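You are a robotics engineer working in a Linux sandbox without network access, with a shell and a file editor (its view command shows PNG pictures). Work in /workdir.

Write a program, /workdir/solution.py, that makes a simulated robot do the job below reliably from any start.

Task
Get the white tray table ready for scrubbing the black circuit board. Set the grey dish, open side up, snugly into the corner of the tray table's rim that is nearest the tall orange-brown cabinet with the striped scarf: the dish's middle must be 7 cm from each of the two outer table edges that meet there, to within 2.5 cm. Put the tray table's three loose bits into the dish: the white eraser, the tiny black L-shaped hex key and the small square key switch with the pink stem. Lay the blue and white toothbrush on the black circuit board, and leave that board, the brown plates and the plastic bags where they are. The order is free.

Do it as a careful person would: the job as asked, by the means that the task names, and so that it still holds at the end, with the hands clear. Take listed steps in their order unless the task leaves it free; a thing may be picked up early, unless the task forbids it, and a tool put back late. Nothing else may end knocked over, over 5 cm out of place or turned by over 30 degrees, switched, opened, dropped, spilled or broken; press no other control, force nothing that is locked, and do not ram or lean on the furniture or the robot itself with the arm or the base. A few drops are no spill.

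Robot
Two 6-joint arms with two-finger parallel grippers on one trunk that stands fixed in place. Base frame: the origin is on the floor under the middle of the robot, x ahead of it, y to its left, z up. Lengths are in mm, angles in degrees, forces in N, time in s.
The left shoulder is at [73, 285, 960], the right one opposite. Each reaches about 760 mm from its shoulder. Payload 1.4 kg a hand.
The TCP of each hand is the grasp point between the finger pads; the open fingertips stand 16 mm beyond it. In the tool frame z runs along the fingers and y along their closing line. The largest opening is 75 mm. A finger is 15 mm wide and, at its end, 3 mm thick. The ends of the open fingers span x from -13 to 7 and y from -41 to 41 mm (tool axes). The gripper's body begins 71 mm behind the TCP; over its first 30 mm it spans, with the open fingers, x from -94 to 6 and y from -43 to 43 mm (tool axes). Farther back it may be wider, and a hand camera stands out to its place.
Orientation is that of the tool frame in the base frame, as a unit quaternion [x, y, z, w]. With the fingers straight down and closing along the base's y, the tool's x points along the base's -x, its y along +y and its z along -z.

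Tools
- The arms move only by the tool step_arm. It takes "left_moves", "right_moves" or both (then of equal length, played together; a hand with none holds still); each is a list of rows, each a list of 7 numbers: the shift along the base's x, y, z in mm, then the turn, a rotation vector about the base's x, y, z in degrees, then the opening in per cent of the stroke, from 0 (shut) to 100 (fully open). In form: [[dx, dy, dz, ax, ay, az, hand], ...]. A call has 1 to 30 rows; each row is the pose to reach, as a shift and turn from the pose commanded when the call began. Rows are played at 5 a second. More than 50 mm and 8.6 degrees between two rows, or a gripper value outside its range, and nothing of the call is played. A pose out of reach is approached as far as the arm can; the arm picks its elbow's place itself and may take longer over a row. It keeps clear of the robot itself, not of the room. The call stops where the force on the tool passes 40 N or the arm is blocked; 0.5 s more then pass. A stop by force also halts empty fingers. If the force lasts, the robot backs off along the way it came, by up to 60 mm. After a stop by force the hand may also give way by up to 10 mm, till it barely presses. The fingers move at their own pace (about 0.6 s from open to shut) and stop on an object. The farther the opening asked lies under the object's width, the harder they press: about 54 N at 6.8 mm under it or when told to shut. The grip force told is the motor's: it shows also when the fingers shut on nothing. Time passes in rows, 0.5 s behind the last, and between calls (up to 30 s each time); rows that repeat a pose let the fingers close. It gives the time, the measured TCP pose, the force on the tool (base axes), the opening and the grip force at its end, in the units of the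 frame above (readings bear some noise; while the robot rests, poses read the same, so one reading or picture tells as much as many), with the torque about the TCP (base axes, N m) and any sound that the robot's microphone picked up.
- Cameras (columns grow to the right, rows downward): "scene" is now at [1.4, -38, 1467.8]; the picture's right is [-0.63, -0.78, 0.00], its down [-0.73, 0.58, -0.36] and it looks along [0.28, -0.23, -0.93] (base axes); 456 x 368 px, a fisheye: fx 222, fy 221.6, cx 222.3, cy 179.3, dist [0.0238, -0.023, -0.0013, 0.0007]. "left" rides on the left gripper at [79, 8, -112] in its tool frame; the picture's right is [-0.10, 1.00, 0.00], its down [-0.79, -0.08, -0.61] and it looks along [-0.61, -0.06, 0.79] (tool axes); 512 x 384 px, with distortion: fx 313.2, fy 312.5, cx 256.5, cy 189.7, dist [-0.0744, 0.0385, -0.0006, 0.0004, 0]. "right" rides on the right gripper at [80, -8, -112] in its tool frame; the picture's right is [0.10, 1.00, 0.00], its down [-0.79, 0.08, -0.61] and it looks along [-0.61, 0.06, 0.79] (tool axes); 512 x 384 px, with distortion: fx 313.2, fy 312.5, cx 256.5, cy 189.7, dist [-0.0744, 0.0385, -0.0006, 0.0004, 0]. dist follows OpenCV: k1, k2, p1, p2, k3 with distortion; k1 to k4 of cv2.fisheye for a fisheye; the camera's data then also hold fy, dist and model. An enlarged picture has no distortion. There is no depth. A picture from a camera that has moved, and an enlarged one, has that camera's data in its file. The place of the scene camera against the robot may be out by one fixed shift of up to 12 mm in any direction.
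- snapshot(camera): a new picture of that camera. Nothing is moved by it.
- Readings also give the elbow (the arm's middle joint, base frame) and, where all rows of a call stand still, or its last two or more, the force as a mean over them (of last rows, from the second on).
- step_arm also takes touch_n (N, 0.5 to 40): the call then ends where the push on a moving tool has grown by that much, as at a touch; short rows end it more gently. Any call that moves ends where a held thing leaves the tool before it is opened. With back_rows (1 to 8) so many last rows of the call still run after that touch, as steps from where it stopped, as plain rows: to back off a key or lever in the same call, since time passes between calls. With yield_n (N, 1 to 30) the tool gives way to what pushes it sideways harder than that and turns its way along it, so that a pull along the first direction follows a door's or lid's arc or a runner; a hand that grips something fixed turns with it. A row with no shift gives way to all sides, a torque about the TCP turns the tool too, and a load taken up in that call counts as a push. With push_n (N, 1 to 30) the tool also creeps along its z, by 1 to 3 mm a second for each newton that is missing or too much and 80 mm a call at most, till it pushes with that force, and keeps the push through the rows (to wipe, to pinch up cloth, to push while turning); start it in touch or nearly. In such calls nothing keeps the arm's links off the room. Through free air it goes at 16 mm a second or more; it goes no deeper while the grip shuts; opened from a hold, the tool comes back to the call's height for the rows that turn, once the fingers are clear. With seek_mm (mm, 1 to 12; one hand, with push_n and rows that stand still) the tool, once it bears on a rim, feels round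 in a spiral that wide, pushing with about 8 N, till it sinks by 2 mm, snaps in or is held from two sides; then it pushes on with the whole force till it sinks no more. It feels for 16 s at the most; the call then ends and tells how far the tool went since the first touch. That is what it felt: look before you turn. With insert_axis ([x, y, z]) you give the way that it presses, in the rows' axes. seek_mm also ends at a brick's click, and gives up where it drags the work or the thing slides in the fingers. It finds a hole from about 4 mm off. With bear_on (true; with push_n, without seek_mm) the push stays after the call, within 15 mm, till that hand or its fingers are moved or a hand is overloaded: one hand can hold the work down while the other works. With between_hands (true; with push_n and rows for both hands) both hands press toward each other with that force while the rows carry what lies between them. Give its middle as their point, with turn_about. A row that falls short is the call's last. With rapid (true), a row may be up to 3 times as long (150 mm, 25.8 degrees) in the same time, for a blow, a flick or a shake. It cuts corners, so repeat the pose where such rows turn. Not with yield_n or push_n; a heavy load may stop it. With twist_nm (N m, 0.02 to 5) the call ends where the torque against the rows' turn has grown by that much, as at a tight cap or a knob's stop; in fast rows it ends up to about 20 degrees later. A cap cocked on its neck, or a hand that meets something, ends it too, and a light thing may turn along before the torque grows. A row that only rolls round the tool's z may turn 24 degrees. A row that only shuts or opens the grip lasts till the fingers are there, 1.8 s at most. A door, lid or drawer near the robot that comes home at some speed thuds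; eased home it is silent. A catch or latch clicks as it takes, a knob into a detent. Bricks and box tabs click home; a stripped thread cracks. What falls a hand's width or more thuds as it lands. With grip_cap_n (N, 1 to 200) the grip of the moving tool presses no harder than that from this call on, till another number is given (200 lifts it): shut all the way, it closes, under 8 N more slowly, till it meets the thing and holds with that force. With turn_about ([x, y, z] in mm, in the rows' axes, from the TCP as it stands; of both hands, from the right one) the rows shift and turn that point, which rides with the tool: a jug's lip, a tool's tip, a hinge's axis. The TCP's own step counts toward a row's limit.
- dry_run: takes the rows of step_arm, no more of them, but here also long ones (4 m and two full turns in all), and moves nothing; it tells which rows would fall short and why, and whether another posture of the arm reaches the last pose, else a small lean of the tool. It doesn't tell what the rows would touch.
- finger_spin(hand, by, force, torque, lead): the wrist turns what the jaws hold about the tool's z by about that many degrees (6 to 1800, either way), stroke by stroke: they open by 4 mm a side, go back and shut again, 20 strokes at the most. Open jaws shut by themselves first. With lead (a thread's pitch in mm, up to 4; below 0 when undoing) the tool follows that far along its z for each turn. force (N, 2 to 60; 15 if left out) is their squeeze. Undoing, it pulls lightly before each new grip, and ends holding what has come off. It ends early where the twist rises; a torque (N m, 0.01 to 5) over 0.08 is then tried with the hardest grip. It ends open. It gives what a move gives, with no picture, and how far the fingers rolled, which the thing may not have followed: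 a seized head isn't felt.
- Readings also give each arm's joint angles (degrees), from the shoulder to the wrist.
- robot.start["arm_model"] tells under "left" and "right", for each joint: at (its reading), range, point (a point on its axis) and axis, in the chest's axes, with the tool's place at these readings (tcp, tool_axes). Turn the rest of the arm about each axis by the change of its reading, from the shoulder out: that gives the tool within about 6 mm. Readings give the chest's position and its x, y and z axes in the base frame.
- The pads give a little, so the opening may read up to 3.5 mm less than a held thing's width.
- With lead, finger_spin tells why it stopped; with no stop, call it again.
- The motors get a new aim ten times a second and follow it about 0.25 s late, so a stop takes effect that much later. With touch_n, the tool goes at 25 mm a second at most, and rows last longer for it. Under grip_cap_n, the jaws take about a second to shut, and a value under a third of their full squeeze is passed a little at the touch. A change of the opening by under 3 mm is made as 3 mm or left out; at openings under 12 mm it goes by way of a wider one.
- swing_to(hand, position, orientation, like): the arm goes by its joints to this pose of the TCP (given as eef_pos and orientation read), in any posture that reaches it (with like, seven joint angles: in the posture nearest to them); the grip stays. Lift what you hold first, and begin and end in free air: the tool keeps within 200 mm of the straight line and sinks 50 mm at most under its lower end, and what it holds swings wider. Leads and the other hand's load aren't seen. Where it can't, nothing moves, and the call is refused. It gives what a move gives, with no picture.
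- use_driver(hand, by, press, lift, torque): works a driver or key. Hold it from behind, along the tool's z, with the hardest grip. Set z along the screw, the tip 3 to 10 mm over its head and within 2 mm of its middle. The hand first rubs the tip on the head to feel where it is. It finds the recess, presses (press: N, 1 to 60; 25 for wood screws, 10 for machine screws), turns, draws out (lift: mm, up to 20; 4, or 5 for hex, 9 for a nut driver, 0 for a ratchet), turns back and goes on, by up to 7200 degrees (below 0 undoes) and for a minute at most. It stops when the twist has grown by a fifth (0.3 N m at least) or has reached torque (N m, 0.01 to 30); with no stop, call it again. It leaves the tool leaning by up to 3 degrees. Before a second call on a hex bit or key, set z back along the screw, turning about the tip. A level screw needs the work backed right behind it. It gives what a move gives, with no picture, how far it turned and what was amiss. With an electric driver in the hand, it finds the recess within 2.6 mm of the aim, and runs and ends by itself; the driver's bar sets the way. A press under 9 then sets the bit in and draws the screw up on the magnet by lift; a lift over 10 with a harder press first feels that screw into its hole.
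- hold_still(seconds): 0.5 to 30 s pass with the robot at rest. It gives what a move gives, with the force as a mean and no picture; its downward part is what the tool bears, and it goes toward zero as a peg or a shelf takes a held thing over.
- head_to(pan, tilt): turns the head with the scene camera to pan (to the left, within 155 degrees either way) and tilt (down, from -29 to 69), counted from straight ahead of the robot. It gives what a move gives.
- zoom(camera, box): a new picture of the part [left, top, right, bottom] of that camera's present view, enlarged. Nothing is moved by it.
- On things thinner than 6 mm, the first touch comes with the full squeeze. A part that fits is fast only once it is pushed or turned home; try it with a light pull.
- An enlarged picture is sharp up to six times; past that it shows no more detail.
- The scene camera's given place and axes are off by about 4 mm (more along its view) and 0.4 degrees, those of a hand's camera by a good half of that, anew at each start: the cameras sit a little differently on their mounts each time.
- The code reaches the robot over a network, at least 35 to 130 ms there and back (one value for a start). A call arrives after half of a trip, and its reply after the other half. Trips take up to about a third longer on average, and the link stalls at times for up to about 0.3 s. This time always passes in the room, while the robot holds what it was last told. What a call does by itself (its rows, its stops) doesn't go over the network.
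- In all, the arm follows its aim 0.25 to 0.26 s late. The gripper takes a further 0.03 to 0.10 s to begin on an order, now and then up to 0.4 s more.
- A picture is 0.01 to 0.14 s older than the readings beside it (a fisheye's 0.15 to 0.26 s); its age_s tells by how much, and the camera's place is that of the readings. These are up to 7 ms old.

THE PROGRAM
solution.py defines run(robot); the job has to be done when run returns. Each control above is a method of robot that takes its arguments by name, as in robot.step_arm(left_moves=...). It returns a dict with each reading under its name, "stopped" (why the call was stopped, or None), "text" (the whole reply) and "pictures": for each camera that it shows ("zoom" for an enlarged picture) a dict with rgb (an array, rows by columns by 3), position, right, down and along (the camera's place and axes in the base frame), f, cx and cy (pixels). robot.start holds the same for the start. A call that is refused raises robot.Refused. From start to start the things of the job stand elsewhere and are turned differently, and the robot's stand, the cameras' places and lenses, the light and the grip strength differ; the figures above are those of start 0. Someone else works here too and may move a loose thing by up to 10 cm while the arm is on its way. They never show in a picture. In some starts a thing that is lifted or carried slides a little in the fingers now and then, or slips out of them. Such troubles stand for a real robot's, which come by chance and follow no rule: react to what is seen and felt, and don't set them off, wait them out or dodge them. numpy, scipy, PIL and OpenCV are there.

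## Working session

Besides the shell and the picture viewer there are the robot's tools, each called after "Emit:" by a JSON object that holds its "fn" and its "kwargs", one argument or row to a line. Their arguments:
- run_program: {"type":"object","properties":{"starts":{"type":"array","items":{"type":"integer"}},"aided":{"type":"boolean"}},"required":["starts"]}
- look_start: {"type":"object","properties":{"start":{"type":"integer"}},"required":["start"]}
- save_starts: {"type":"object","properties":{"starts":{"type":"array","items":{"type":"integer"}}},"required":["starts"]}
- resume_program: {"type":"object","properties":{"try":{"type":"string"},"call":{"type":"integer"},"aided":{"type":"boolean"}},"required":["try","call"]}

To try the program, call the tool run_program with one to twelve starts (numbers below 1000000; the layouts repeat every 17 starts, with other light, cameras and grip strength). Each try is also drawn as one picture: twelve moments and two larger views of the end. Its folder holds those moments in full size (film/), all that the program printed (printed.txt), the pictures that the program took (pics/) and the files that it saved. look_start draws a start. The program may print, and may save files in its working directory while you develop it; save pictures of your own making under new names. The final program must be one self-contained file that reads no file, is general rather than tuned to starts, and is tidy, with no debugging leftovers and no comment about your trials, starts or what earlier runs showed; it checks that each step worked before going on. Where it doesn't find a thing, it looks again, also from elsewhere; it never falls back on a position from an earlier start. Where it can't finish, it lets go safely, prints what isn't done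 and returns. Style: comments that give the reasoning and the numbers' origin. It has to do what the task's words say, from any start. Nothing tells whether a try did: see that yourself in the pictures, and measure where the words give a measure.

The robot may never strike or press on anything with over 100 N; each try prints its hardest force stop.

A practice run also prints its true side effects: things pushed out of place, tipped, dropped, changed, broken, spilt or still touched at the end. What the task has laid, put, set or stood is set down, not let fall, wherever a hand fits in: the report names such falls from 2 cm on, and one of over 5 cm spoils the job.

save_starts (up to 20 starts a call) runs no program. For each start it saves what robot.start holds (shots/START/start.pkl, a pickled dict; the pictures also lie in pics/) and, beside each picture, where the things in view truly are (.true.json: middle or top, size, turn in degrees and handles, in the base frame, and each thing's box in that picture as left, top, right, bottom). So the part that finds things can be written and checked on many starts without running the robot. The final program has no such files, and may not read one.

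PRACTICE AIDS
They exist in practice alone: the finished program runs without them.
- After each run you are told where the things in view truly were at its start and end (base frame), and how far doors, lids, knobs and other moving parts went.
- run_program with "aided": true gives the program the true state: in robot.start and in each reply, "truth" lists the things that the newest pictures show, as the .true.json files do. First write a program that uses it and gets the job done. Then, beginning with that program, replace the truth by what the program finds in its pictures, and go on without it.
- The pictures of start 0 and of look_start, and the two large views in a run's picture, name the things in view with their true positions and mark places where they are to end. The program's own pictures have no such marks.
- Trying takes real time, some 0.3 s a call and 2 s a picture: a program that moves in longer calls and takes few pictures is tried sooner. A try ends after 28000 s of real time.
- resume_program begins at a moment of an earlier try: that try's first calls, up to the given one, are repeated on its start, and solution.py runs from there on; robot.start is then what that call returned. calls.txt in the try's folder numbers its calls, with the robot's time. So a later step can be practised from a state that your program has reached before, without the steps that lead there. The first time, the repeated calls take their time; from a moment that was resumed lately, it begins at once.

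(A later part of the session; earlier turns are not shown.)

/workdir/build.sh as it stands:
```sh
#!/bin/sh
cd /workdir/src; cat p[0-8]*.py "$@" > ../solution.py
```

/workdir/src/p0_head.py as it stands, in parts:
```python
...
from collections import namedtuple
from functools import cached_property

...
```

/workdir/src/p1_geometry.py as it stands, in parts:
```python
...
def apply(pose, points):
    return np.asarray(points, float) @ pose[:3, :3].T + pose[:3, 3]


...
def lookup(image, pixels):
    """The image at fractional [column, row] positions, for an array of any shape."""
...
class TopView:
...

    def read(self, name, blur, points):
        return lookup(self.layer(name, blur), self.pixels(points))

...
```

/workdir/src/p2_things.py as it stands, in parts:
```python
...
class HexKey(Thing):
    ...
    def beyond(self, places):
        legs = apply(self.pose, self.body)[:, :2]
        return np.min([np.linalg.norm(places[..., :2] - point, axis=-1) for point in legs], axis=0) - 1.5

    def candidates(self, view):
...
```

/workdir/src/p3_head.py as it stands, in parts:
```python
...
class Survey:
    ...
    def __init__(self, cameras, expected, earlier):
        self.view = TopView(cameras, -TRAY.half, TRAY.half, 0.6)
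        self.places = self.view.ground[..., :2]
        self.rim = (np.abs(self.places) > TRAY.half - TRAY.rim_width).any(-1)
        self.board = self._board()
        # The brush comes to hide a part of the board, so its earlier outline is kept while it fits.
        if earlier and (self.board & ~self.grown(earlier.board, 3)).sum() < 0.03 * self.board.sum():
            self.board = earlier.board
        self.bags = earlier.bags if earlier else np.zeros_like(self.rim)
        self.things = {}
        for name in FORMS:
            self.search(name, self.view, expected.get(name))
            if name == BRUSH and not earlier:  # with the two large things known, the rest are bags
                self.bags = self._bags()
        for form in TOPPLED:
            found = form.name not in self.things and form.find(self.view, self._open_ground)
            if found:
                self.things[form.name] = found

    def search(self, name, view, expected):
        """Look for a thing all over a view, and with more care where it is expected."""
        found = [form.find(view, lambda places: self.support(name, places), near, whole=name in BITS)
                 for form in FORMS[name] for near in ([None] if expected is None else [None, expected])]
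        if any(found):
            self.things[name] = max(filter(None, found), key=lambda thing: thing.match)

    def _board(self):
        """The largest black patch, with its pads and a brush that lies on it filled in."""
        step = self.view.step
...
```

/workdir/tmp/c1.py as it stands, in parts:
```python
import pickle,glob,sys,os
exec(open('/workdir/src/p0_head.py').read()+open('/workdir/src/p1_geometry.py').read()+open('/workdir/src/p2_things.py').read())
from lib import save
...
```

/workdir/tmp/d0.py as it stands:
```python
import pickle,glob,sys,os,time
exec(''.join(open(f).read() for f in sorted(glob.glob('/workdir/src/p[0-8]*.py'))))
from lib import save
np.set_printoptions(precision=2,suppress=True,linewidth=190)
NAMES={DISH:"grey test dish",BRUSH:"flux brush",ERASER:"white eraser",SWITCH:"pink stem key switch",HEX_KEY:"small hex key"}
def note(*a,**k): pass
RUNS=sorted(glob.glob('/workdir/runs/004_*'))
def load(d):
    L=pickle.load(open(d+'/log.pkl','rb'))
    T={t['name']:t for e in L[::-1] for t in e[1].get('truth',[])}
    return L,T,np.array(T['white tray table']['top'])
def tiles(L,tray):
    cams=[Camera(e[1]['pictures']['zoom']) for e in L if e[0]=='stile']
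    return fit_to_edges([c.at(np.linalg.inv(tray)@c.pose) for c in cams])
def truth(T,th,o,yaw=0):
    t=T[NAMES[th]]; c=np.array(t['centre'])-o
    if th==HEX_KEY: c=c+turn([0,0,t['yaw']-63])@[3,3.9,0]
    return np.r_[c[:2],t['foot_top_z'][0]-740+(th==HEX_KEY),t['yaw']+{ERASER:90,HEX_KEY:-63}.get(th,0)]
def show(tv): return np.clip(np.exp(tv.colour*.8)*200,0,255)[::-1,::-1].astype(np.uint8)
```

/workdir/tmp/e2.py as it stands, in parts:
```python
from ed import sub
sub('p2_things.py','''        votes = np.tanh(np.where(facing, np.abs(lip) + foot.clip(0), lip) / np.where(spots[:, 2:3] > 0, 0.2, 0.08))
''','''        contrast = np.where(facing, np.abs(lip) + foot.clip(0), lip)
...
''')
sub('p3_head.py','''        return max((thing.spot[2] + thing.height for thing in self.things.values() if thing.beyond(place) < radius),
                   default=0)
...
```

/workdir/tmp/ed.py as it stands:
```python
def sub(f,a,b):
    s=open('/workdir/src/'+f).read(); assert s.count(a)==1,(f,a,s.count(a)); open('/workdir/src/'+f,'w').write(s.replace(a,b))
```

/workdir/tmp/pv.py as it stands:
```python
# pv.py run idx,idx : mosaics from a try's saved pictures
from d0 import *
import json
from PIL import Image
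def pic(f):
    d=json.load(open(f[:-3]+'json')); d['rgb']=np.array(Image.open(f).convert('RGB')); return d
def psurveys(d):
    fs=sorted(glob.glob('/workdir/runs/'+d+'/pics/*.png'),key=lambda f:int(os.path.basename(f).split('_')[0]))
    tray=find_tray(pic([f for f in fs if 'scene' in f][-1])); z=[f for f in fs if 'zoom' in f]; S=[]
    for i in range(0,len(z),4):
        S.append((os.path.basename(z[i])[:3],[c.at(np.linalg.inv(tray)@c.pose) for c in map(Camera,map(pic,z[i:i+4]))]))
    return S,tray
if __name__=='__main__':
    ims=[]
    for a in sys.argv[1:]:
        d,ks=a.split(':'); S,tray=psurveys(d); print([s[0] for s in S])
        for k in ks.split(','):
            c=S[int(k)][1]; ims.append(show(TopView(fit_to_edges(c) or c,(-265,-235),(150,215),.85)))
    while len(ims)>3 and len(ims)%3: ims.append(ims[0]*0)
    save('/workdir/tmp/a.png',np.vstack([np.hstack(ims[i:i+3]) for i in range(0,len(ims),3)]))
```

Emit:
{"fn": "run_program", "kwargs": {
  "starts": [695677,286291,828133,401145,770947,826028,728143,592216,34006,520455,279159,724736]
}}

```text
start 695677: the program ran to its end; ended at 318 s after 178 calls; force stops 0; side effects: none; picture: runs/018_start695677/film.png
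truly, at the start (base frame, mm): grey test dish middle [491.0, -275.0, 749.0], turned 5.0 degrees; white tray table top [550.0, -150.0, 740.0], turned -180.0 degrees; white eraser middle [327.0, -169.0, 746.0], turned -162.0 degrees; test dish top [491.0, -275.0, 744.0], turned 5.0 degrees; small hex key middle [403.0, -172.0, 742.0], turned -143.0 degrees; pink stem key switch middle [577.0, -170.0, 747.0], turned -96.0 degrees; flux brush middle [470.0, -108.0, 748.0], turned 179.0 degrees; black circuit board middle [468.0, -36.0, 747.0], turned 180.0 degrees; brown stepped plate middle [466.0, -36.0, 744.0], turned 180.0 degrees; brown stepped plate middle [466.0, -36.0, 741.0], turned 180.0 degrees; kitchen scale middle [330.0, 230.0, 749.0], turned 180.0 degrees; striped scarf middle [121.0, -456.0, 776.0]; flat pin box middle [368.0, -406.0, 703.0], turned 160.0 degrees; small white carton middle [472.0, -406.0, 711.0], turned -178.0 degrees; black shawl middle [165.0, -488.0, 671.0]; audio jack middle [607.0, 7.0, 743.0], turned 173.0 degrees
truly, at the end (base frame, mm): grey test dish middle [367.0, -285.0, 749.0], turned 0.0 degrees; white tray table top [550.0, -150.0, 740.0], turned -180.0 degrees; white eraser middle [340.0, -278.0, 750.0], turned -179.0 degrees; test dish top [367.0, -285.0, 744.0], turned 0.0 degrees; small hex key middle [390.0, -258.0, 746.0], turned -117.0 degrees; pink stem key switch middle [398.0, -296.0, 751.0], turned -105.0 degrees; flux brush middle [469.0, -47.0, 756.0], turned -178.0 degrees; black circuit board middle [468.0, -36.0, 747.0], turned 180.0 degrees; kitchen scale middle [330.0, 230.0, 749.0], turned 180.0 degrees; sponge middle [275.0, 450.0, 756.0]; striped scarf middle [121.0, -456.0, 776.0]; flat pin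 box middle [368.0, -406.0, 703.0], turned 160.0 degrees; black probe middle [526.0, 243.0, 745.0], turned -90.0 degrees; small white carton middle [472.0, -406.0, 711.0], turned -178.0 degrees; red probe middle [571.0, 243.0, 745.0], turned -91.0 degrees; black shawl middle [165.0, -488.0, 671.0]
All is in its place.

start 286291: the simulator could not run this start; take another

start 828133: the program ran to its end; ended at 326 s after 180 calls; force stops 0; side effects: none; picture: runs/018_start828133/film.png
truly, at the start (base frame, mm): grey test dish middle [510.0, -270.0, 749.0], turned 180.0 degrees; white tray table top [550.0, -150.0, 740.0], turned 180.0 degrees; white eraser middle [354.0, -167.0, 746.0], turned 150.0 degrees; test dish top [510.0, -270.0, 744.0], turned 180.0 degrees; small hex key middle [477.0, -194.0, 742.0], turned -112.0 degrees; pink stem key switch middle [617.0, -246.0, 747.0], turned -53.0 degrees; flux brush middle [440.0, -120.0, 748.0], turned 180.0 degrees; black circuit board middle [468.0, -37.0, 747.0], turned 180.0 degrees; brown stepped plate middle [466.0, -36.0, 744.0], turned 180.0 degrees; brown stepped plate middle [466.0, -36.0, 741.0], turned 180.0 degrees; kitchen scale middle [330.0, 230.0, 749.0], turned 180.0 degrees; flat pin box middle [368.0, -406.0, 703.0], turned 160.0 degrees; striped scarf middle [121.0, -456.0, 776.0]; small white carton middle [472.0, -406.0, 711.0], turned -178.0 degrees; narrow red and cream diode strip middle [605.0, -34.0, 742.0], turned 93.0 degrees; audio jack middle [607.0, 7.0, 743.0], turned 173.0 degrees
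truly, at the end (base frame, mm): grey test dish middle [367.0, -286.0, 749.0], turned -180.0 degrees; white tray table top [550.0, -150.0, 740.0], turned 180.0 degrees; white eraser middle [347.0, -292.0, 750.0], turned 150.0 degrees; test dish top [367.0, -286.0, 744.0], turned -180.0 degrees; small hex key middle [388.0, -306.0, 746.0], turned -118.0 degrees; pink stem key switch middle [405.0, -264.0, 751.0], turned -58.0 degrees; flux brush middle [467.0, -51.0, 756.0], turned -177.0 degrees; black circuit board middle [468.0, -37.0, 747.0], turned 180.0 degrees; kitchen scale middle [330.0, 230.0, 749.0], turned 180.0 degrees; sponge middle [275.0, 450.0, 756.0]; striped scarf middle [121.0, -456.0, 776.0]; flat pin box middle [368.0, -406.0, 703.0], turned 160.0 degrees; black probe middle [526.0, 243.0, 745.0], turned -90.0 degrees; small white carton middle [472.0, -406.0, 711.0], turned -178.0 degrees; red probe middle [571.0, 243.0, 745.0], turned -91.0 degrees; black shawl middle [165.0, -488.0, 671.0]
truly, parts that move: kitchen scale tare button slides from 0 (shut) to 2 (open) mm: -0 at the start, -0 to -0 on the way, -0 at the end
All is in its place.

start 401145: the program ran to its end; ended at 408 s after 179 calls; force stops 0; side effects: none; picture: runs/018_start401145/film.png
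truly, at the start (base frame, mm): grey test dish middle [512.0, -242.0, 749.0], turned -4.0 degrees; white tray table top [550.0, -150.0, 740.0], turned 180.0 degrees; white eraser middle [364.0, -166.0, 746.0], turned 27.0 degrees; test dish top [512.0, -242.0, 744.0], turned -4.0 degrees; small hex key middle [415.0, -174.0, 742.0], turned -85.0 degrees; pink stem key switch middle [501.0, -152.0, 747.0], turned -99.0 degrees; flux brush middle [440.0, -120.0, 748.0], turned 180.0 degrees; black circuit board middle [468.0, -37.0, 747.0], turned 180.0 degrees; brown stepped plate middle [466.0, -36.0, 744.0], turned 180.0 degrees; brown stepped plate middle [466.0, -36.0, 741.0], turned 180.0 degrees; kitchen scale middle [330.0, 230.0, 749.0], turned 180.0 degrees; flat pin box middle [368.0, -406.0, 703.0], turned 160.0 degrees; small white carton middle [472.0, -406.0, 711.0], turned -178.0 degrees; striped scarf middle [121.0, -456.0, 776.0]; coiled black cable middle [540.0, -416.0, 701.0]; audio jack middle [607.0, 7.0, 743.0], turned 173.0 degrees
truly, at the end (base frame, mm): grey test dish middle [366.0, -286.0, 749.0], turned 0.0 degrees; white tray table top [550.0, -150.0, 740.0], turned 180.0 degrees; white eraser middle [350.0, -280.0, 750.0], turned 31.0 degrees; test dish top [366.0, -286.0, 744.0], turned 0.0 degrees; small hex key middle [390.0, -305.0, 746.0], turned -114.0 degrees; pink stem key switch middle [389.0, -262.0, 751.0], turned -90.0 degrees; flux brush middle [471.0, -48.0, 756.0], turned -177.0 degrees; black circuit board middle [468.0, -37.0, 747.0], turned -180.0 degrees; kitchen scale middle [330.0, 230.0, 749.0], turned 180.0 degrees; sponge middle [275.0, 450.0, 756.0]; striped scarf middle [121.0, -456.0, 776.0]; flat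 pin box middle [368.0, -406.0, 703.0], turned 160.0 degrees; black probe middle [526.0, 243.0, 745.0], turned -90.0 degrees; small white carton middle [472.0, -406.0, 711.0], turned -178.0 degrees; red probe middle [571.0, 243.0, 745.0], turned -91.0 degrees; black shawl middle [165.0, -488.0, 671.0]
truly, parts that move: kitchen scale tare button slides from 0 (shut) to 2 (open) mm: -0 at the start, -0 to -0 on the way, -0 at the end
All is in its place.

start 770947: the program did not end by itself; ended at 80 s after 32 calls; force stops 0; side effects: none; picture: runs/018_start770947/film.png
truly, at the start (base frame, mm): grey test dish middle [473.0, -268.0, 749.0], turned 89.0 degrees; white tray table top [550.0, -150.0, 740.0], turned 180.0 degrees; white eraser middle [366.0, -196.0, 746.0], turned 97.0 degrees; test dish top [473.0, -268.0, 744.0], turned 89.0 degrees; small hex key middle [489.0, -187.0, 742.0], turned 84.0 degrees; pink stem key switch middle [585.0, -180.0, 747.0], turned 57.0 degrees; flux brush middle [440.0, -120.0, 748.0], turned 180.0 degrees; black circuit board middle [468.0, -37.0, 747.0], turned 180.0 degrees; flat pin box middle [368.0, -406.0, 703.0], turned 160.0 degrees; small white carton middle [472.0, -406.0, 711.0], turned -178.0 degrees; brown stepped plate middle [466.0, -36.0, 744.0], turned 180.0 degrees; brown stepped plate middle [466.0, -36.0, 741.0], turned 180.0 degrees; kitchen scale middle [330.0, 230.0, 749.0], turned 180.0 degrees; coiled black cable middle [540.0, -416.0, 701.0]; striped scarf middle [121.0, -456.0, 776.0]; card coaster middle [611.0, -402.0, 701.0], turned -155.0 degrees
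truly, at the end (base frame, mm): grey test dish middle [473.0, -268.0, 749.0], turned 89.0 degrees; white tray table top [550.0, -150.0, 740.0], turned 180.0 degrees; white eraser middle [439.0, -165.0, 746.0], turned 97.0 degrees; test dish top [473.0, -268.0, 744.0], turned 89.0 degrees; small hex key middle [489.0, -187.0, 742.0], turned 84.0 degrees; pink stem key switch middle [585.0, -180.0, 747.0], turned 57.0 degrees; flux brush middle [440.0, -120.0, 748.0], turned 180.0 degrees; black circuit board middle [468.0, -37.0, 747.0], turned 180.0 degrees; brown stepped plate middle [466.0, -36.0, 744.0], turned 180.0 degrees; brown stepped plate middle [466.0, -36.0, 741.0], turned 180.0 degrees; kitchen scale middle [330.0, 230.0, 749.0], turned 180.0 degrees; wide pink and cream diode strip middle [649.0, -169.0, 742.0], turned 146.0 degrees; narrow red and cream diode strip middle [605.0, -34.0, 742.0], turned 93.0 degrees; labelled clear parts bag middle [655.0, -162.0, 743.0]; marked grey pouch middle [656.0, -145.0, 745.0], turned 167.0 degrees; curved light strip middle [650.0, -81.0, 741.0], turned 171.0 degrees
Setback with the eraser: it is not seen where it was.

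start 826028: the program ran to its end; ended at 375 s after 189 calls; force stops 0; side effects: none; picture: runs/018_start826028/film.png
truly, at the start (base frame, mm): grey test dish middle [560.0, -270.0, 749.0], turned 180.0 degrees; white tray table top [600.0, -150.0, 740.0], turned 180.0 degrees; white eraser middle [434.0, -169.0, 746.0], turned 145.0 degrees; test dish top [560.0, -270.0, 744.0], turned 180.0 degrees; small hex key middle [498.0, -165.0, 742.0], turned 102.0 degrees; pink stem key switch middle [561.0, -151.0, 747.0], turned -58.0 degrees; flux brush middle [490.0, -120.0, 748.0], turned 180.0 degrees; black circuit board middle [518.0, -37.0, 747.0], turned 180.0 degrees; striped scarf middle [171.0, -456.0, 776.0]; kitchen scale middle [380.0, 230.0, 749.0], turned 180.0 degrees; flat pin box middle [418.0, -406.0, 703.0], turned 160.0 degrees; brown stepped plate middle [516.0, -36.0, 744.0], turned 180.0 degrees; brown stepped plate middle [516.0, -36.0, 741.0], turned 180.0 degrees; kitchen scale tare button middle [325.0, 316.0, 759.0], slid to -0.0 (shut 0.0, open 2.0); small white carton middle [522.0, -406.0, 711.0], turned -178.0 degrees; black shawl middle [215.0, -488.0, 671.0]
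truly, at the end (base frame, mm): grey test dish middle [416.0, -286.0, 749.0], turned -180.0 degrees; white tray table top [600.0, -150.0, 740.0], turned 180.0 degrees; white eraser middle [430.0, -281.0, 750.0], turned 150.0 degrees; test dish top [416.0, -286.0, 744.0], turned -180.0 degrees; small hex key middle [384.0, -308.0, 746.0], turned 95.0 degrees; pink stem key switch middle [380.0, -272.0, 751.0], turned -39.0 degrees; flux brush middle [511.0, -52.0, 756.0], turned -178.0 degrees; black circuit board middle [518.0, -37.0, 747.0], turned -180.0 degrees; kitchen scale middle [380.0, 230.0, 749.0], turned 180.0 degrees; sponge middle [325.0, 450.0, 756.0]; striped scarf middle [171.0, -456.0, 776.0]; flat pin box middle [418.0, -406.0, 703.0], turned 160.0 degrees; black probe middle [576.0, 243.0, 745.0], turned -90.0 degrees; black shawl middle [215.0, -488.0, 671.0]; small white carton middle [522.0, -406.0, 711.0], turned -178.0 degrees; red probe middle [621.0, 243.0, 745.0], turned -91.0 degrees
truly, parts that move: kitchen scale tare button slides from 0 (shut) to 2 (open) mm: -0 at the start, -0 to -0 on the way, -0 at the end
Setback with the eraser: it is not seen where it was.
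All is in its place.

start 728143: the program ran to its end; ended at 338 s after 176 calls; force stops 0; side effects: none; picture: runs/018_start728143/film.png
truly, at the start (base frame, mm): grey test dish middle [460.0, -263.0, 749.0], turned 175.0 degrees; white tray table top [550.0, -150.0, 740.0], turned 180.0 degrees; white eraser middle [334.0, -181.0, 746.0], turned -140.0 degrees; test dish top [460.0, -263.0, 744.0], turned 175.0 degrees; small hex key middle [448.0, -169.0, 742.0], turned 97.0 degrees; pink stem key switch middle [566.0, -281.0, 747.0], turned 79.0 degrees; flux brush middle [473.0, -122.0, 748.0], turned -10.0 degrees; black circuit board middle [468.0, -37.0, 747.0], turned 180.0 degrees; brown stepped plate middle [466.0, -36.0, 744.0], turned 180.0 degrees; brown stepped plate middle [466.0, -36.0, 741.0], turned 180.0 degrees; kitchen scale middle [330.0, 230.0, 749.0], turned 180.0 degrees; flat pin box middle [368.0, -406.0, 703.0], turned 160.0 degrees; striped scarf middle [121.0, -456.0, 776.0]; small white carton middle [472.0, -406.0, 711.0], turned -178.0 degrees; narrow red and cream diode strip middle [605.0, -34.0, 742.0], turned 93.0 degrees; audio jack middle [607.0, 7.0, 743.0], turned 173.0 degrees
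truly, at the end (base frame, mm): grey test dish middle [366.0, -286.0, 749.0], turned -180.0 degrees; white tray table top [550.0, -150.0, 740.0], turned 180.0 degrees; white eraser middle [387.0, -281.0, 750.0], turned -132.0 degrees; test dish top [366.0, -286.0, 744.0], turned -180.0 degrees; small hex key middle [344.0, -318.0, 746.0], turned 76.0 degrees; pink stem key switch middle [340.0, -268.0, 751.0], turned 92.0 degrees; flux brush middle [468.0, -49.0, 756.0], turned 3.0 degrees; black circuit board middle [468.0, -36.0, 747.0], turned 180.0 degrees; kitchen scale middle [330.0, 230.0, 749.0], turned 180.0 degrees; sponge middle [275.0, 450.0, 756.0]; striped scarf middle [121.0, -456.0, 776.0]; flat pin box middle [368.0, -406.0, 703.0], turned 160.0 degrees; black probe middle [526.0, 243.0, 745.0], turned -90.0 degrees; small white carton middle [472.0, -406.0, 711.0], turned -178.0 degrees; red probe middle [571.0, 243.0, 745.0], turned -91.0 degrees; black shawl middle [165.0, -488.0, 671.0]
truly, parts that move: kitchen scale tare button slides from 0 (shut) to 2 (open) mm: -0 at the start, -0 to -0 on the way, -0 at the end
All is in its place.

start 592216: the program ran to its end; ended at 442 s after 179 calls; force stops 0; side effects: none; picture: runs/018_start592216/film.png
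truly, at the start (base frame, mm): grey test dish middle [515.0, -301.0, 749.0], turned -3.0 degrees; white tray table top [600.0, -200.0, 740.0], turned 180.0 degrees; white eraser middle [452.0, -220.0, 746.0], turned 82.0 degrees; test dish top [515.0, -301.0, 744.0], turned -3.0 degrees; pink stem key switch middle [621.0, -298.0, 747.0], turned -136.0 degrees; flux brush middle [490.0, -170.0, 748.0], turned 180.0 degrees; black circuit board middle [518.0, -87.0, 747.0], turned 180.0 degrees; kitchen scale middle [380.0, 180.0, 749.0], turned 180.0 degrees; brown stepped plate middle [516.0, -86.0, 744.0], turned 180.0 degrees; brown stepped plate middle [516.0, -86.0, 741.0], turned 180.0 degrees; striped scarf middle [171.0, -506.0, 776.0]; flat pin box middle [418.0, -456.0, 703.0], turned 160.0 degrees; black probe middle [576.0, 193.0, 745.0], turned -90.0 degrees; audio jack middle [657.0, -43.0, 743.0], turned 173.0 degrees; small white carton middle [522.0, -456.0, 711.0], turned -178.0 degrees; narrow red and cream diode strip middle [655.0, -84.0, 742.0], turned 93.0 degrees
truly, at the end (base frame, mm): grey test dish middle [416.0, -336.0, 749.0], turned 0.0 degrees; white tray table top [600.0, -200.0, 740.0], turned 180.0 degrees; white eraser middle [402.0, -346.0, 750.0], turned 92.0 degrees; test dish top [416.0, -336.0, 744.0], turned 0.0 degrees; small hex key middle [387.0, -311.0, 746.0], turned 65.0 degrees; pink stem key switch middle [447.0, -315.0, 751.0], turned -132.0 degrees; flux brush middle [519.0, -98.0, 756.0], turned -178.0 degrees; black circuit board middle [520.0, -85.0, 747.0], turned 180.0 degrees; kitchen scale middle [380.0, 180.0, 749.0], turned 180.0 degrees; sponge middle [325.0, 400.0, 756.0]; striped scarf middle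 [171.0, -506.0, 776.0]; flat pin box middle [418.0, -456.0, 703.0], turned 160.0 degrees; black probe middle [576.0, 193.0, 745.0], turned -90.0 degrees; small white carton middle [522.0, -456.0, 711.0], turned -178.0 degrees; black shawl middle [215.0, -538.0, 671.0]; short masking tape middle [456.0, 553.0, 745.0]
All is in its place.

start 34006: the program ran to its end; ended at 396 s after 183 calls; force stops 0; side effects: none; picture: runs/018_start34006/film.png
truly, at the start (base frame, mm): grey test dish middle [510.0, -270.0, 749.0], turned 180.0 degrees; white tray table top [550.0, -150.0, 740.0], turned 180.0 degrees; white eraser middle [380.0, -175.0, 746.0], turned 102.0 degrees; test dish top [510.0, -270.0, 744.0], turned 180.0 degrees; small hex key middle [450.0, -197.0, 742.0], turned -106.0 degrees; flux brush middle [459.0, -110.0, 748.0], turned 180.0 degrees; black circuit board middle [468.0, -37.0, 747.0], turned 180.0 degrees; brown stepped plate middle [466.0, -36.0, 744.0], turned 180.0 degrees; brown stepped plate middle [466.0, -36.0, 741.0], turned 180.0 degrees; kitchen scale middle [330.0, 230.0, 749.0], turned 180.0 degrees; striped scarf middle [121.0, -456.0, 776.0]; flat pin box middle [368.0, -406.0, 703.0], turned 160.0 degrees; small white carton middle [472.0, -406.0, 711.0], turned -178.0 degrees; audio jack middle [607.0, 7.0, 743.0], turned 173.0 degrees; narrow red and cream diode strip middle [605.0, -34.0, 742.0], turned 93.0 degrees; black probe middle [526.0, 243.0, 745.0], turned -90.0 degrees
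truly, at the end (base frame, mm): grey test dish middle [366.0, -286.0, 749.0], turned 180.0 degrees; white tray table top [550.0, -150.0, 740.0], turned 180.0 degrees; white eraser middle [351.0, -295.0, 750.0], turned 107.0 degrees; test dish top [366.0, -286.0, 744.0], turned 180.0 degrees; small hex key middle [340.0, -260.0, 746.0], turned -113.0 degrees; pink stem key switch middle [392.0, -265.0, 751.0], turned 137.0 degrees; flux brush middle [469.0, -48.0, 756.0], turned -178.0 degrees; black circuit board middle [468.0, -37.0, 747.0], turned 180.0 degrees; kitchen scale middle [330.0, 230.0, 749.0], turned 180.0 degrees; sponge middle [275.0, 450.0, 756.0]; striped scarf middle [121.0, -456.0, 776.0]; flat pin box middle [368.0, -406.0, 703.0], turned 160.0 degrees; black probe middle [526.0, 243.0, 745.0], turned -90.0 degrees; small white carton middle [472.0, -406.0, 711.0], turned -178.0 degrees; red probe middle [571.0, 243.0, 745.0], turned -91.0 degrees; black shawl middle [165.0, -488.0, 671.0]
All is in its place.

start 520455: the program ran to its end; ended at 431 s after 183 calls; force stops 0; side effects: none; picture: runs/018_start520455/film.png
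truly, at the start (base frame, mm): grey test dish middle [521.0, -278.0, 749.0], turned 7.0 degrees; white tray table top [550.0, -150.0, 740.0], turned -180.0 degrees; white eraser middle [360.0, -161.0, 746.0], turned 71.0 degrees; test dish top [521.0, -278.0, 744.0], turned 7.0 degrees; small hex key middle [446.0, -179.0, 742.0], turned 40.0 degrees; pink stem key switch middle [540.0, -160.0, 747.0], turned -22.0 degrees; flux brush middle [440.0, -120.0, 748.0], turned -180.0 degrees; black circuit board middle [468.0, -36.0, 747.0], turned 180.0 degrees; brown stepped plate middle [466.0, -36.0, 744.0], turned 180.0 degrees; brown stepped plate middle [466.0, -36.0, 741.0], turned 180.0 degrees; kitchen scale middle [330.0, 230.0, 749.0], turned 180.0 degrees; flat pin box middle [368.0, -406.0, 703.0], turned 160.0 degrees; striped scarf middle [121.0, -456.0, 776.0]; small white carton middle [472.0, -406.0, 711.0], turned -178.0 degrees; audio jack middle [607.0, 7.0, 743.0], turned 173.0 degrees; narrow red and cream diode strip middle [605.0, -34.0, 742.0], turned 93.0 degrees
truly, at the end (base frame, mm): grey test dish middle [366.0, -286.0, 749.0], turned 0.0 degrees; white tray table top [550.0, -150.0, 740.0], turned -180.0 degrees; white eraser middle [354.0, -293.0, 750.0], turned 60.0 degrees; test dish top [366.0, -286.0, 744.0], turned 0.0 degrees; small hex key middle [359.0, -259.0, 746.0], turned 70.0 degrees; pink stem key switch middle [397.0, -266.0, 751.0], turned -14.0 degrees; flux brush middle [470.0, -50.0, 756.0], turned -178.0 degrees; black circuit board middle [468.0, -36.0, 747.0], turned 180.0 degrees; kitchen scale middle [330.0, 230.0, 749.0], turned 180.0 degrees; sponge middle [275.0, 450.0, 756.0]; striped scarf middle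 [121.0, -456.0, 776.0]; flat pin box middle [368.0, -406.0, 703.0], turned 160.0 degrees; black probe middle [526.0, 243.0, 745.0], turned -90.0 degrees; small white carton middle [472.0, -406.0, 711.0], turned -178.0 degrees; red probe middle [571.0, 243.0, 745.0], turned -91.0 degrees; black shawl middle [165.0, -488.0, 671.0]
All is in its place.

start 279159: the program ran to its end; ended at 435 s after 184 calls; force stops 0; side effects: none; picture: runs/018_start279159/film.png
truly, at the start (base frame, mm): grey test dish middle [573.0, -243.0, 749.0], turned -95.0 degrees; white tray table top [600.0, -150.0, 740.0], turned 180.0 degrees; white eraser middle [387.0, -167.0, 746.0], turned -99.0 degrees; test dish top [573.0, -243.0, 744.0], turned -95.0 degrees; small hex key middle [489.0, -178.0, 742.0], turned -148.0 degrees; pink stem key switch middle [437.0, -173.0, 747.0], turned 158.0 degrees; flux brush middle [490.0, -120.0, 748.0], turned 180.0 degrees; black circuit board middle [518.0, -37.0, 747.0], turned 180.0 degrees; flat pin box middle [418.0, -406.0, 703.0], turned 160.0 degrees; striped scarf middle [171.0, -456.0, 776.0]; kitchen scale middle [380.0, 230.0, 749.0], turned 180.0 degrees; brown stepped plate middle [516.0, -36.0, 744.0], turned 180.0 degrees; brown stepped plate middle [516.0, -36.0, 741.0], turned 180.0 degrees; small white carton middle [522.0, -406.0, 711.0], turned -178.0 degrees; black shawl middle [215.0, -488.0, 671.0]; coiled black cable middle [590.0, -416.0, 701.0]
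truly, at the end (base frame, mm): grey test dish middle [407.0, -275.0, 749.0], turned -90.0 degrees; white tray table top [600.0, -150.0, 740.0], turned 180.0 degrees; white eraser middle [401.0, -296.0, 750.0], turned -90.0 degrees; test dish top [407.0, -275.0, 744.0], turned -90.0 degrees; small hex key middle [423.0, -252.0, 746.0], turned -130.0 degrees; pink stem key switch middle [385.0, -244.0, 751.0], turned 164.0 degrees; flux brush middle [522.0, -52.0, 756.0], turned -177.0 degrees; black circuit board middle [519.0, -36.0, 747.0], turned -180.0 degrees; kitchen scale middle [380.0, 230.0, 749.0], turned 180.0 degrees; sponge middle [325.0, 450.0, 756.0]; striped scarf middle [171.0, -456.0, 776.0]; flat pin box middle [418.0, -406.0, 703.0], turned 160.0 degrees; black probe middle [576.0, 243.0, 745.0], turned -90.0 degrees; black shawl middle [215.0, -488.0, 671.0]; small white carton middle [522.0, -406.0, 711.0], turned -178.0 degrees; red probe middle [621.0, 243.0, 745.0], turned -91.0 degrees
All is in its place.

start 724736: the program ran to its end; ended at 457 s after 217 calls; force stops 0; side effects: none; picture: runs/018_start724736/film.png
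truly, at the start (base frame, mm): grey test dish middle [497.0, -268.0, 749.0], turned 175.0 degrees; white tray table top [550.0, -150.0, 740.0], turned -180.0 degrees; white eraser middle [350.0, -167.0, 746.0], turned -17.0 degrees; test dish top [497.0, -268.0, 744.0], turned 175.0 degrees; small hex key middle [405.0, -198.0, 742.0], turned -91.0 degrees; pink stem key switch middle [544.0, -166.0, 747.0], turned 175.0 degrees; flux brush middle [502.0, -125.0, 748.0], turned -178.0 degrees; black circuit board middle [468.0, -36.0, 747.0], turned 180.0 degrees; brown stepped plate middle [466.0, -36.0, 744.0], turned 180.0 degrees; brown stepped plate middle [466.0, -36.0, 741.0], turned 180.0 degrees; kitchen scale middle [330.0, 230.0, 749.0], turned 180.0 degrees; flat pin box middle [368.0, -406.0, 703.0], turned 160.0 degrees; striped scarf middle [121.0, -456.0, 776.0]; small white carton middle [472.0, -406.0, 711.0], turned -178.0 degrees; narrow red and cream diode strip middle [605.0, -34.0, 742.0], turned 93.0 degrees; audio jack middle [607.0, 7.0, 743.0], turned 173.0 degrees
truly, at the end (base frame, mm): grey test dish middle [366.0, -286.0, 749.0], turned -180.0 degrees; white tray table top [550.0, -150.0, 740.0], turned -180.0 degrees; white eraser middle [387.0, -281.0, 750.0], turned -15.0 degrees; test dish top [366.0, -286.0, 744.0], turned -180.0 degrees; small hex key middle [346.0, -297.0, 746.0], turned -102.0 degrees; pink stem key switch middle [335.0, -265.0, 751.0], turned -178.0 degrees; flux brush middle [468.0, -53.0, 755.0], turned -175.0 degrees; black circuit board middle [468.0, -36.0, 747.0], turned 180.0 degrees; kitchen scale middle [330.0, 230.0, 749.0], turned 180.0 degrees; sponge middle [275.0, 450.0, 756.0]; striped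 scarf middle [121.0, -456.0, 776.0]; flat pin box middle [368.0, -406.0, 703.0], turned 160.0 degrees; black probe middle [526.0, 243.0, 745.0], turned -90.0 degrees; small white carton middle [472.0, -406.0, 711.0], turned -178.0 degrees; red probe middle [571.0, 243.0, 745.0], turned -91.0 degrees; black shawl middle [165.0, -488.0, 671.0]
Setback with the toothbrush: stopped in row 4 (right hand): the held thing left the tool; the commanded pose is now the measured one.
Setback with the toothbrush: it is not seen where it was.
All is in its place.
```

```bash
cd /workdir; for d in 018_start770947 013_start617; do echo == $d; cat runs/$d/printed.txt; tr '\n' ';' < runs/$d/calls.txt; echo; ls -la --time-style=full-iso runs/$d runs/$d/pics | grep -v json | cut -c24-; done; ls -la --time-style=full-iso runs/018_start286291 runs/013_start118 runs/013_start720; ls -d --full-time -l runs/018_* | cut -c24-; free -m; cat /sys/fs/cgroup/memory.max /sys/fs/cgroup/memory.events 2>/dev/null; ulimit -a | head -20
```

```text
== 018_start770947
Setback with the eraser: it is not seen where it was.
1 3.0 s step_arm;2 4.3 s head_to;3 4.4 s snapshot;4 5.5 s zoom;5 5.6 s zoom;6 5.8 s zoom;7 5.9 s zoom;8 21.3 s step_arm;9 21.4 s snapshot;10 24.0 s step_arm;11 24.2 s snapshot;12 27.2 s step_arm;13 27.4 s snapshot;14 30.6 s step_arm;15 30.8 s snapshot;16 33.6 s step_arm;17 33.8 s snapshot;18 42.4 s step_arm;19 43.3 s swing_to;20 43.4 s zoom;21 43.6 s zoom;22 43.7 s zoom;23 43.8 s zoom;24 59.2 s step_arm;25 59.4 s snapshot;26 62.3 s step_arm;27 63.2 s swing_to;28 63.3 s zoom;29 63.5 s zoom;30 63.6 s zoom;31 63.7 s zoom;32 79.8 s step_arm;


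nt    4096 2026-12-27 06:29:52.051642505 +0000 .
nt    4096 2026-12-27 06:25:42.855653696 +0000 ..
nt     543 1970-01-01 00:00:00.000000000 +0000 calls.txt
nt    4096 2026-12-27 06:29:51.755642519 +0000 film
nt 1054506 1970-01-01 00:00:00.000000000 +0000 film.png
nt    4096 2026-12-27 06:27:48.078356444 +0000 pics
nt      54 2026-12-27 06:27:39.603648453 +0000 printed.txt
nt   78037 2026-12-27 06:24:31.803649788 +0000 solution.py

cs:

t   4096 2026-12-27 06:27:48.078356444 +0000 .
t   4096 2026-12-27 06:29:52.051642505 +0000 ..
t 256539 1970-01-01 00:00:00.000000000 +0000 000_left.png
t 266343 1970-01-01 00:00:00.000000000 +0000 000_right.png
t 240278 1970-01-01 00:00:00.000000000 +0000 000_scene.png
t 242161 1970-01-01 00:00:00.000000000 +0000 003_scene.png
t 259318 1970-01-01 00:00:00.000000000 +0000 004_zoom.png
t 257640 1970-01-01 00:00:00.000000000 +0000 005_zoom.png
t 270113 1970-01-01 00:00:00.000000000 +0000 006_zoom.png
t 258696 1970-01-01 00:00:00.000000000 +0000 007_zoom.png
t 272689 1970-01-01 00:00:00.000000000 +0000 010_right.png
t 269604 1970-01-01 00:00:00.000000000 +0000 012_right.png
t 273722 1970-01-01 00:00:00.000000000 +0000 015_right.png
t 263396 1970-01-01 00:00:00.000000000 +0000 017_right.png
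t 272102 1970-01-01 00:00:00.000000000 +0000 020_right.png
t 258490 1970-01-01 00:00:00.000000000 +0000 024_zoom.png
t 257598 1970-01-01 00:00:00.000000000 +0000 025_zoom.png
t 270306 1970-01-01 00:00:00.000000000 +0000 026_zoom.png
t 258953 1970-01-01 00:00:00.000000000 +0000 027_zoom.png
t 255840 1970-01-01 00:00:00.000000000 +0000 030_right.png
t 258524 1970-01-01 00:00:00.000000000 +0000 033_zoom.png
t 259296 1970-01-01 00:00:00.000000000 +0000 034_zoom.png
t 270268 1970-01-01 00:00:00.000000000 +0000 035_zoom.png
t 258754 1970-01-01 00:00:00.000000000 +0000 036_zoom.png
== 013_start617
1 3.2 s step_arm;2 4.8 s head_to;3 4.9 s snapshot;4 6.2 s zoom;5 6.4 s zoom;6 6.5 s zoom;7 6.7 s zoom;8 20.7 s step_arm;9 20.8 s snapshot;10 23.4 s step_arm;11 23.6 s snapshot;12 26.6 s step_arm;13 26.7 s snapshot;14 30.0 s step_arm;15 30.1 s snapshot;16 33.0 s step_arm;17 33.1 s snapshot;18 38.7 s step_arm;19 38.9 s zoom;20 39.0 s zoom;21 39.1 s zoom;22 39.3 s zoom;23 52.3 s step_arm;24 52.4 s snapshot;25 54.1 s step_arm;26 55.2 s step_arm;


nt   4096 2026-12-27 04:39:53.883938822 +0000 .
nt   4096 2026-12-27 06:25:42.855653696 +0000 ..
nt    445 1970-01-01 00:00:00.000000000 +0000 calls.txt
nt   4096 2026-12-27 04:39:53.551938837 +0000 film
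nt 967175 1970-01-01 00:00:00.000000000 +0000 film.png
nt   4096 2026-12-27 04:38:43.419739253 +0000 pics
nt      0 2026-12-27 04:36:10.790741978 +0000 printed.txt
nt  76462 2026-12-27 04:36:10.206585342 +0000 solution.py



t   4096 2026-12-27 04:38:43.419739253 +0000 .
t   4096 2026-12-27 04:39:53.883938822 +0000 ..
t 293195 1970-01-01 00:00:00.000000000 +0000 000_left.png
t 262595 1970-01-01 00:00:00.000000000 +0000 000_right.png
t 253390 1970-01-01 00:00:00.000000000 +0000 000_scene.png
t 256266 1970-01-01 00:00:00.000000000 +0000 003_scene.png
t 287464 1970-01-01 00:00:00.000000000 +0000 004_zoom.png
t 287344 1970-01-01 00:00:00.000000000 +0000 005_zoom.png
t 295535 1970-01-01 00:00:00.000000000 +0000 006_zoom.png
t 288654 1970-01-01 00:00:00.000000000 +0000 007_zoom.png
t 265224 1970-01-01 00:00:00.000000000 +0000 010_right.png
t 257381 1970-01-01 00:00:00.000000000 +0000 012_right.png
t 265520 1970-01-01 00:00:00.000000000 +0000 015_right.png
t 255916 1970-01-01 00:00:00.000000000 +0000 017_right.png
t 266671 1970-01-01 00:00:00.000000000 +0000 020_right.png
t 287280 1970-01-01 00:00:00.000000000 +0000 023_zoom.png
t 287762 1970-01-01 00:00:00.000000000 +0000 024_zoom.png
t 295703 1970-01-01 00:00:00.000000000 +0000 025_zoom.png
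t 288445 1970-01-01 00:00:00.000000000 +0000 026_zoom.png
t 248397 1970-01-01 00:00:00.000000000 +0000 029_right.png
runs/013_start118:
total 92
drwxr-xr-x  4 agent agent  4096 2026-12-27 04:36:10.247948865 +0000 .
drwxr-xr-x 83 agent agent  4096 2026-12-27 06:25:42.855653696 +0000 ..
drwxr-xr-x  2 agent agent  4096 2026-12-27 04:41:09.931935406 +0000 .link
drwxr-xr-x  2 agent agent  4096 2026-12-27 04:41:09.906028939 +0000 pics
-rw-r--r--  1 agent agent     0 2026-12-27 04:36:10.231948866 +0000 printed.txt
-rw-r--r--  1 agent agent 76462 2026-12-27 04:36:09.728894133 +0000 solution.py

runs/013_start720:
total 96
drwxr-xr-x  4 agent agent  4096 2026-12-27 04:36:12.595948759 +0000 .
drwxr-xr-x 83 agent agent  4096 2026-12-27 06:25:42.855653696 +0000 ..
drwxr-xr-x  2 agent agent  4096 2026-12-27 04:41:31.603934433 +0000 .link
drwxr-xr-x  2 agent agent  4096 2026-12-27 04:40:19.633521774 +0000 pics
-rw-r--r--  1 agent agent    54 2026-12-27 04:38:39.643942156 +0000 printed.txt
-rw-r--r--  1 agent agent 76462 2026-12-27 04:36:12.070406134 +0000 solution.py

runs/018_start286291:
total 96
drwxr-xr-x  4 agent agent  4096 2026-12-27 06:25:05.031655395 +0000 .
drwxr-xr-x 83 agent agent  4096 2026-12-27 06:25:42.855653696 +0000 ..
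drwxr-xr-x  2 agent agent  4096 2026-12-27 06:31:03.279639307 +0000 .link
drwxr-xr-x  2 agent agent  4096 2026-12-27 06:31:03.271736793 +0000 pics
-rw-r--r--  1 agent agent     0 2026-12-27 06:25:04.749889547 +0000 printed.txt
-rw-r--r--  1 agent agent 78037 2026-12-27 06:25:04.170653649 +0000 solution.py
t 4096 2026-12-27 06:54:17.127576710 +0000 runs/018_start279159
t 4096 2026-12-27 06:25:05.031655395 +0000 runs/018_start286291
t 4096 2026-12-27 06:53:16.071579452 +0000 runs/018_start34006
t 4096 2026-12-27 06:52:25.767581711 +0000 runs/018_start401145
t 4096 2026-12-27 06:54:23.819576410 +0000 runs/018_start520455
t 4096 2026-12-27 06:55:05.415574542 +0000 runs/018_start592216
t 4096 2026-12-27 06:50:11.675587733 +0000 runs/018_start695677
t 4096 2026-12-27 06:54:37.619575790 +0000 runs/018_start724736
t 4096 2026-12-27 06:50:31.851586827 +0000 runs/018_start728143
t 4096 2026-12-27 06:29:52.051642505 +0000 runs/018_start770947
t 4096 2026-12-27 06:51:37.891583861 +0000 runs/018_start826028
t 4096 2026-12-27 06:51:01.083585514 +0000 runs/018_start828133
               total        used        free      shared  buff/cache   available
Mem:            3984         352        3458          13         398        3631
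Swap:              0           0           0
real-time non-blocking time  (microseconds, -R) unlimited
core file size              (blocks, -c) 0
data seg size               (kbytes, -d) unlimited
scheduling priority                 (-e) 0
file size                   (blocks, -f) unlimited
pending signals                     (-i) 15873
max locked memory           (kbytes, -l) 8192
max memory size             (kbytes, -m) unlimited
open files                          (-n) 20000
pipe size                (512 bytes, -p) 8
POSIX message queues         (bytes, -q) 819200
real-time priority                  (-r) 0
stack size                  (kbytes, -s) 8192
cpu time                   (seconds, -t) unlimited
max user processes                  (-u) 15873
virtual memory              (kbytes, -v) unlimited
file locks                          (-x) unlimited
```

```bash
cd /workdir/tmp; python - <<'E'
from ed import sub
sub('p1_geometry.py','''    def read(self, name, blur, points):
        return lookup(self.layer''','''    def forget(self):
        """Free the layers, which take up over 2 MB each in a map of the whole tray."""
        self._layers.clear()

    def read(self, name, blur, points):
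        return lookup(self.layer''')
sub('p2_things.py','''        legs = apply(self.pose, self.body)[:, :2]
        return np.min([np.linalg.norm(places[..., :2] - point, axis=-1) for point in legs], axis=0) - 1.5
''','''        legs = apply(self.pose, self.body)[:, :2]
        return reduce(np.minimum, (np.linalg.norm(places[..., :2] - point, axis=-1) for point in legs)) - 1.5
''')
sub('p0_head.py','from functools import cached_property','from functools import cached_property, reduce')
sub('p3_head.py','''            if found:
                self.things[form.name] = found

''','''            if found:
                self.things[form.name] = found
            self.view.forget()

''')
sub('p3_head.py','''key=lambda thing: thing.match)

    def _board''','''key=lambda thing: thing.match)
        view.forget()

    def _board''')
E
python m1.py; python m2.py | cut -c1-100
```

```text
imports (83, 83)
log (107, 107)
find_corner (119, 131) 1.4 s
look (222, 223) 15.0 s
calibrate (223, 223) 5.6 s
look (248, 262) 10.3 s
plan (275, 275) 0.6 s
see_again (275, 275) 0.2 s
look (275, 275) 9.2 s
plan (275, 275) 0.3 s
see_again (275, 275) 0.0 s
look (224, 275) 10.4 s
plan (224, 275) 0.3 s
see_again (224, 275) 0.1 s
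look (268, 275) 12.1 s
plan (281, 281) 0.5 s
see_again (291, 290) 0.8 s
look (222, 290) 9.5 s
plan (208, 290) 0.8 s
see_again (216, 290) 0.3 s
look (257, 290) 10.4 s
log (107, 107)
TopView __init__ before 2 after 5 peak 12 (124, 124) 0.0 s
Tray find before 5 after 7 peak 18 (124, 132) 1.7 s
Job find_corner before 0 after 2 peak 18 (119, 132) 1.8 s
TopView __init__ before 12 after 36 peak 89 (175, 209) 0.5 s
Survey _board before 37 after 40 peak 43 (176, 209) 0.0 s
Dish find before 40 after 82 peak 103 (223, 223) 4.0 s
Brush find before 42 after 62 peak 67 (183, 223) 0.5 s
Survey _bags before 45 after 52 peak 96 (177, 223) 0.3 s
Eraser find before 51 after 82 peak 100 (222, 223) 3.6 s
Switch find before 49 after 60 peak 65 (222, 223) 0.2 s
HexKey find before 49 after 73 peak 80 (222, 223) 2.6 s
HexKey find before 73 after 73 peak 86 (222, 223) 2.4 s
Landmarks __init__ before 41 after 51 peak 93 (222, 223) 0.7 s
Landmarks locate before 63 after 63 peak 81 (223, 223) 2.9 s
Landmarks locate before 63 after 63 peak 81 (223, 223) 0.6 s
Landmarks locate before 63 after 63 peak 82 (223, 223) 0.6 s
Landmarks locate before 63 after 63 peak 80 (223, 223) 0.6 s
Landmarks locate before 63 after 63 peak 81 (223, 223) 0.6 s
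[('light', 0.5)]
TopView __init__ before 53 after 78 peak 131 (252, 260) 0.4 s
Survey _board before 78 after 81 peak 85 (252, 260) 0.1 s
Dish find before 80 after 122 peak 134 (259, 260) 3.2 s
Brush find before 83 after 103 peak 107 (259, 260) 0.3 s
Eraser find before 85 after 116 peak 133 (259, 260) 2.6 s
Switch find before 87 after 100 peak 105 (259, 260) 0.1 s
HexKey find before 89 after 114 peak 121 (259, 260) 1.8 s
HexKey find before 114 after 114 peak 127 (259, 260) 1.9 s
Room __init__ before 41 after 49 peak 94 (251, 275) 0.1 s
Room __init__ before 49 after 58 peak 102 (275, 275) 0.2 s
Job plan before 41 after 41 peak 102 (275, 275) 1.3 s
```

```bash
cd /workdir/tmp; python pv.py 018_start724736:4,5,6,7,8 018_start826028:2
```

```text
['004', '024', '069', '106', '141', '168', '177', '213', '245']
['004', '024', '035', '075', '111', '144', '178', '212']
```

View /workdir/tmp/a.png

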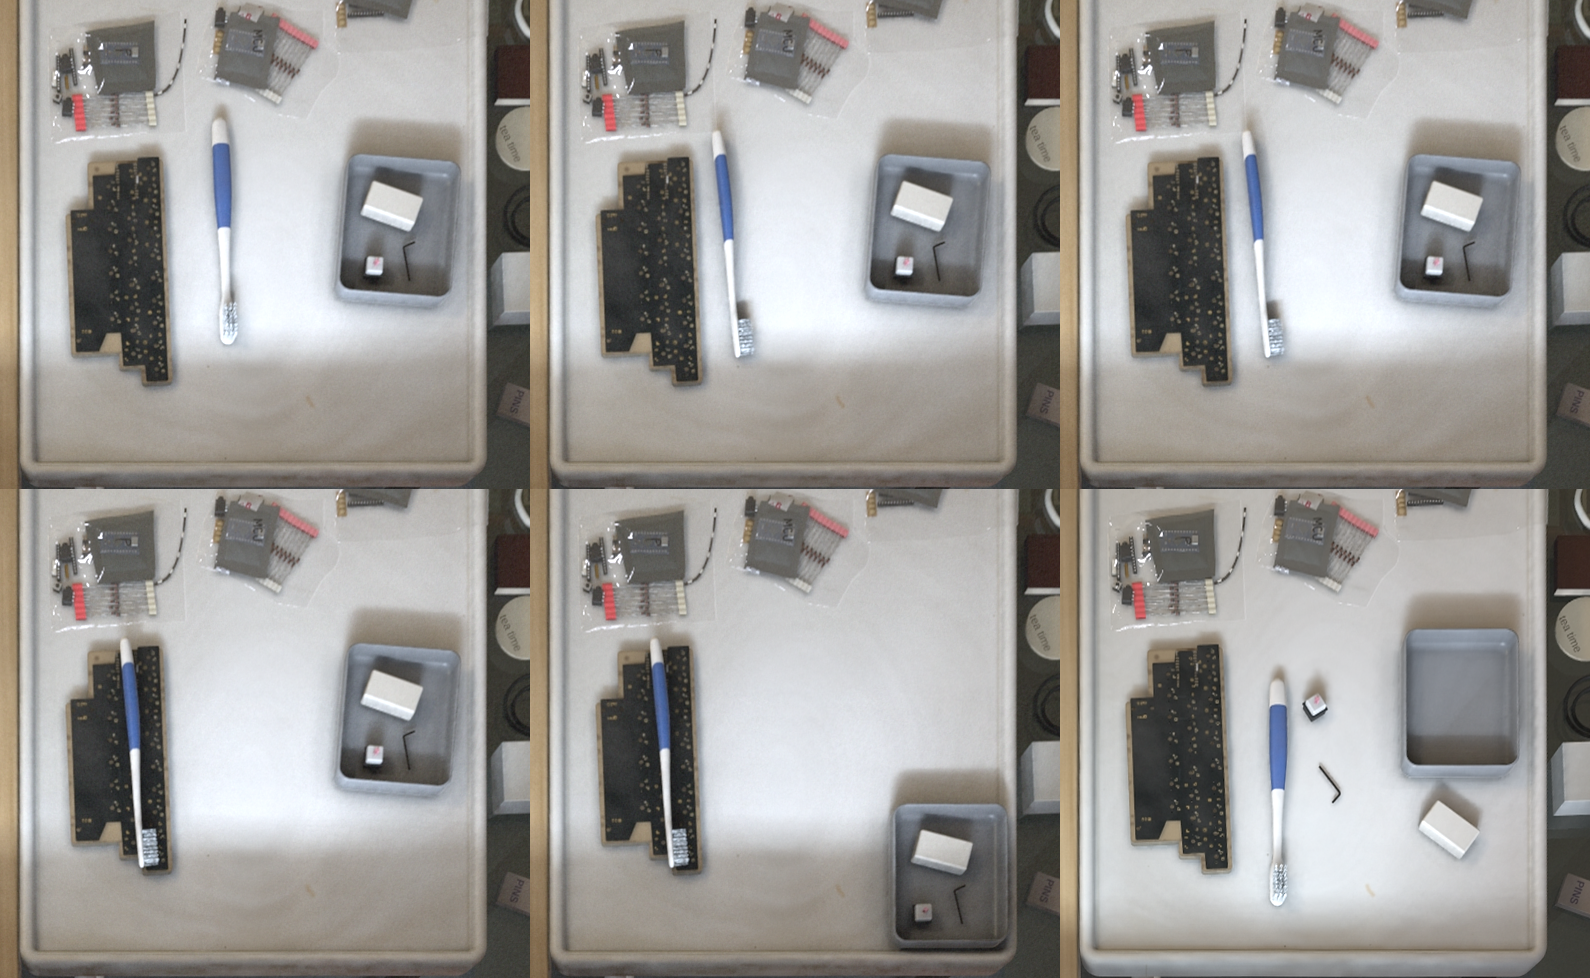

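```bash
cd /workdir; ./build.sh; awk 'length>110' solution.py; python -c "import solution"; rm -rf __pycache__; grep -n -i -E "trial|start [0-9]|note\(|pickle|open\(" solution.py; wc -l solution.py; python -c "
import random; random.seed(6)
print([17*random.randrange(100,50000)+L for L in (11,14,1,5,7,8,10,3,12,13,4,16)])"
```

```text
830:        change = max(turns, key=lambda trial: self._likeness(
831:            *self._compare(camera.at(nudged(camera.pose, trial)), 3, 12, 4)))
1516 solution.py
[640996, 91474, 542080, 293170, 42728, 2201, 163890, 740149, 655107, 525619, 848117, 820402]
```

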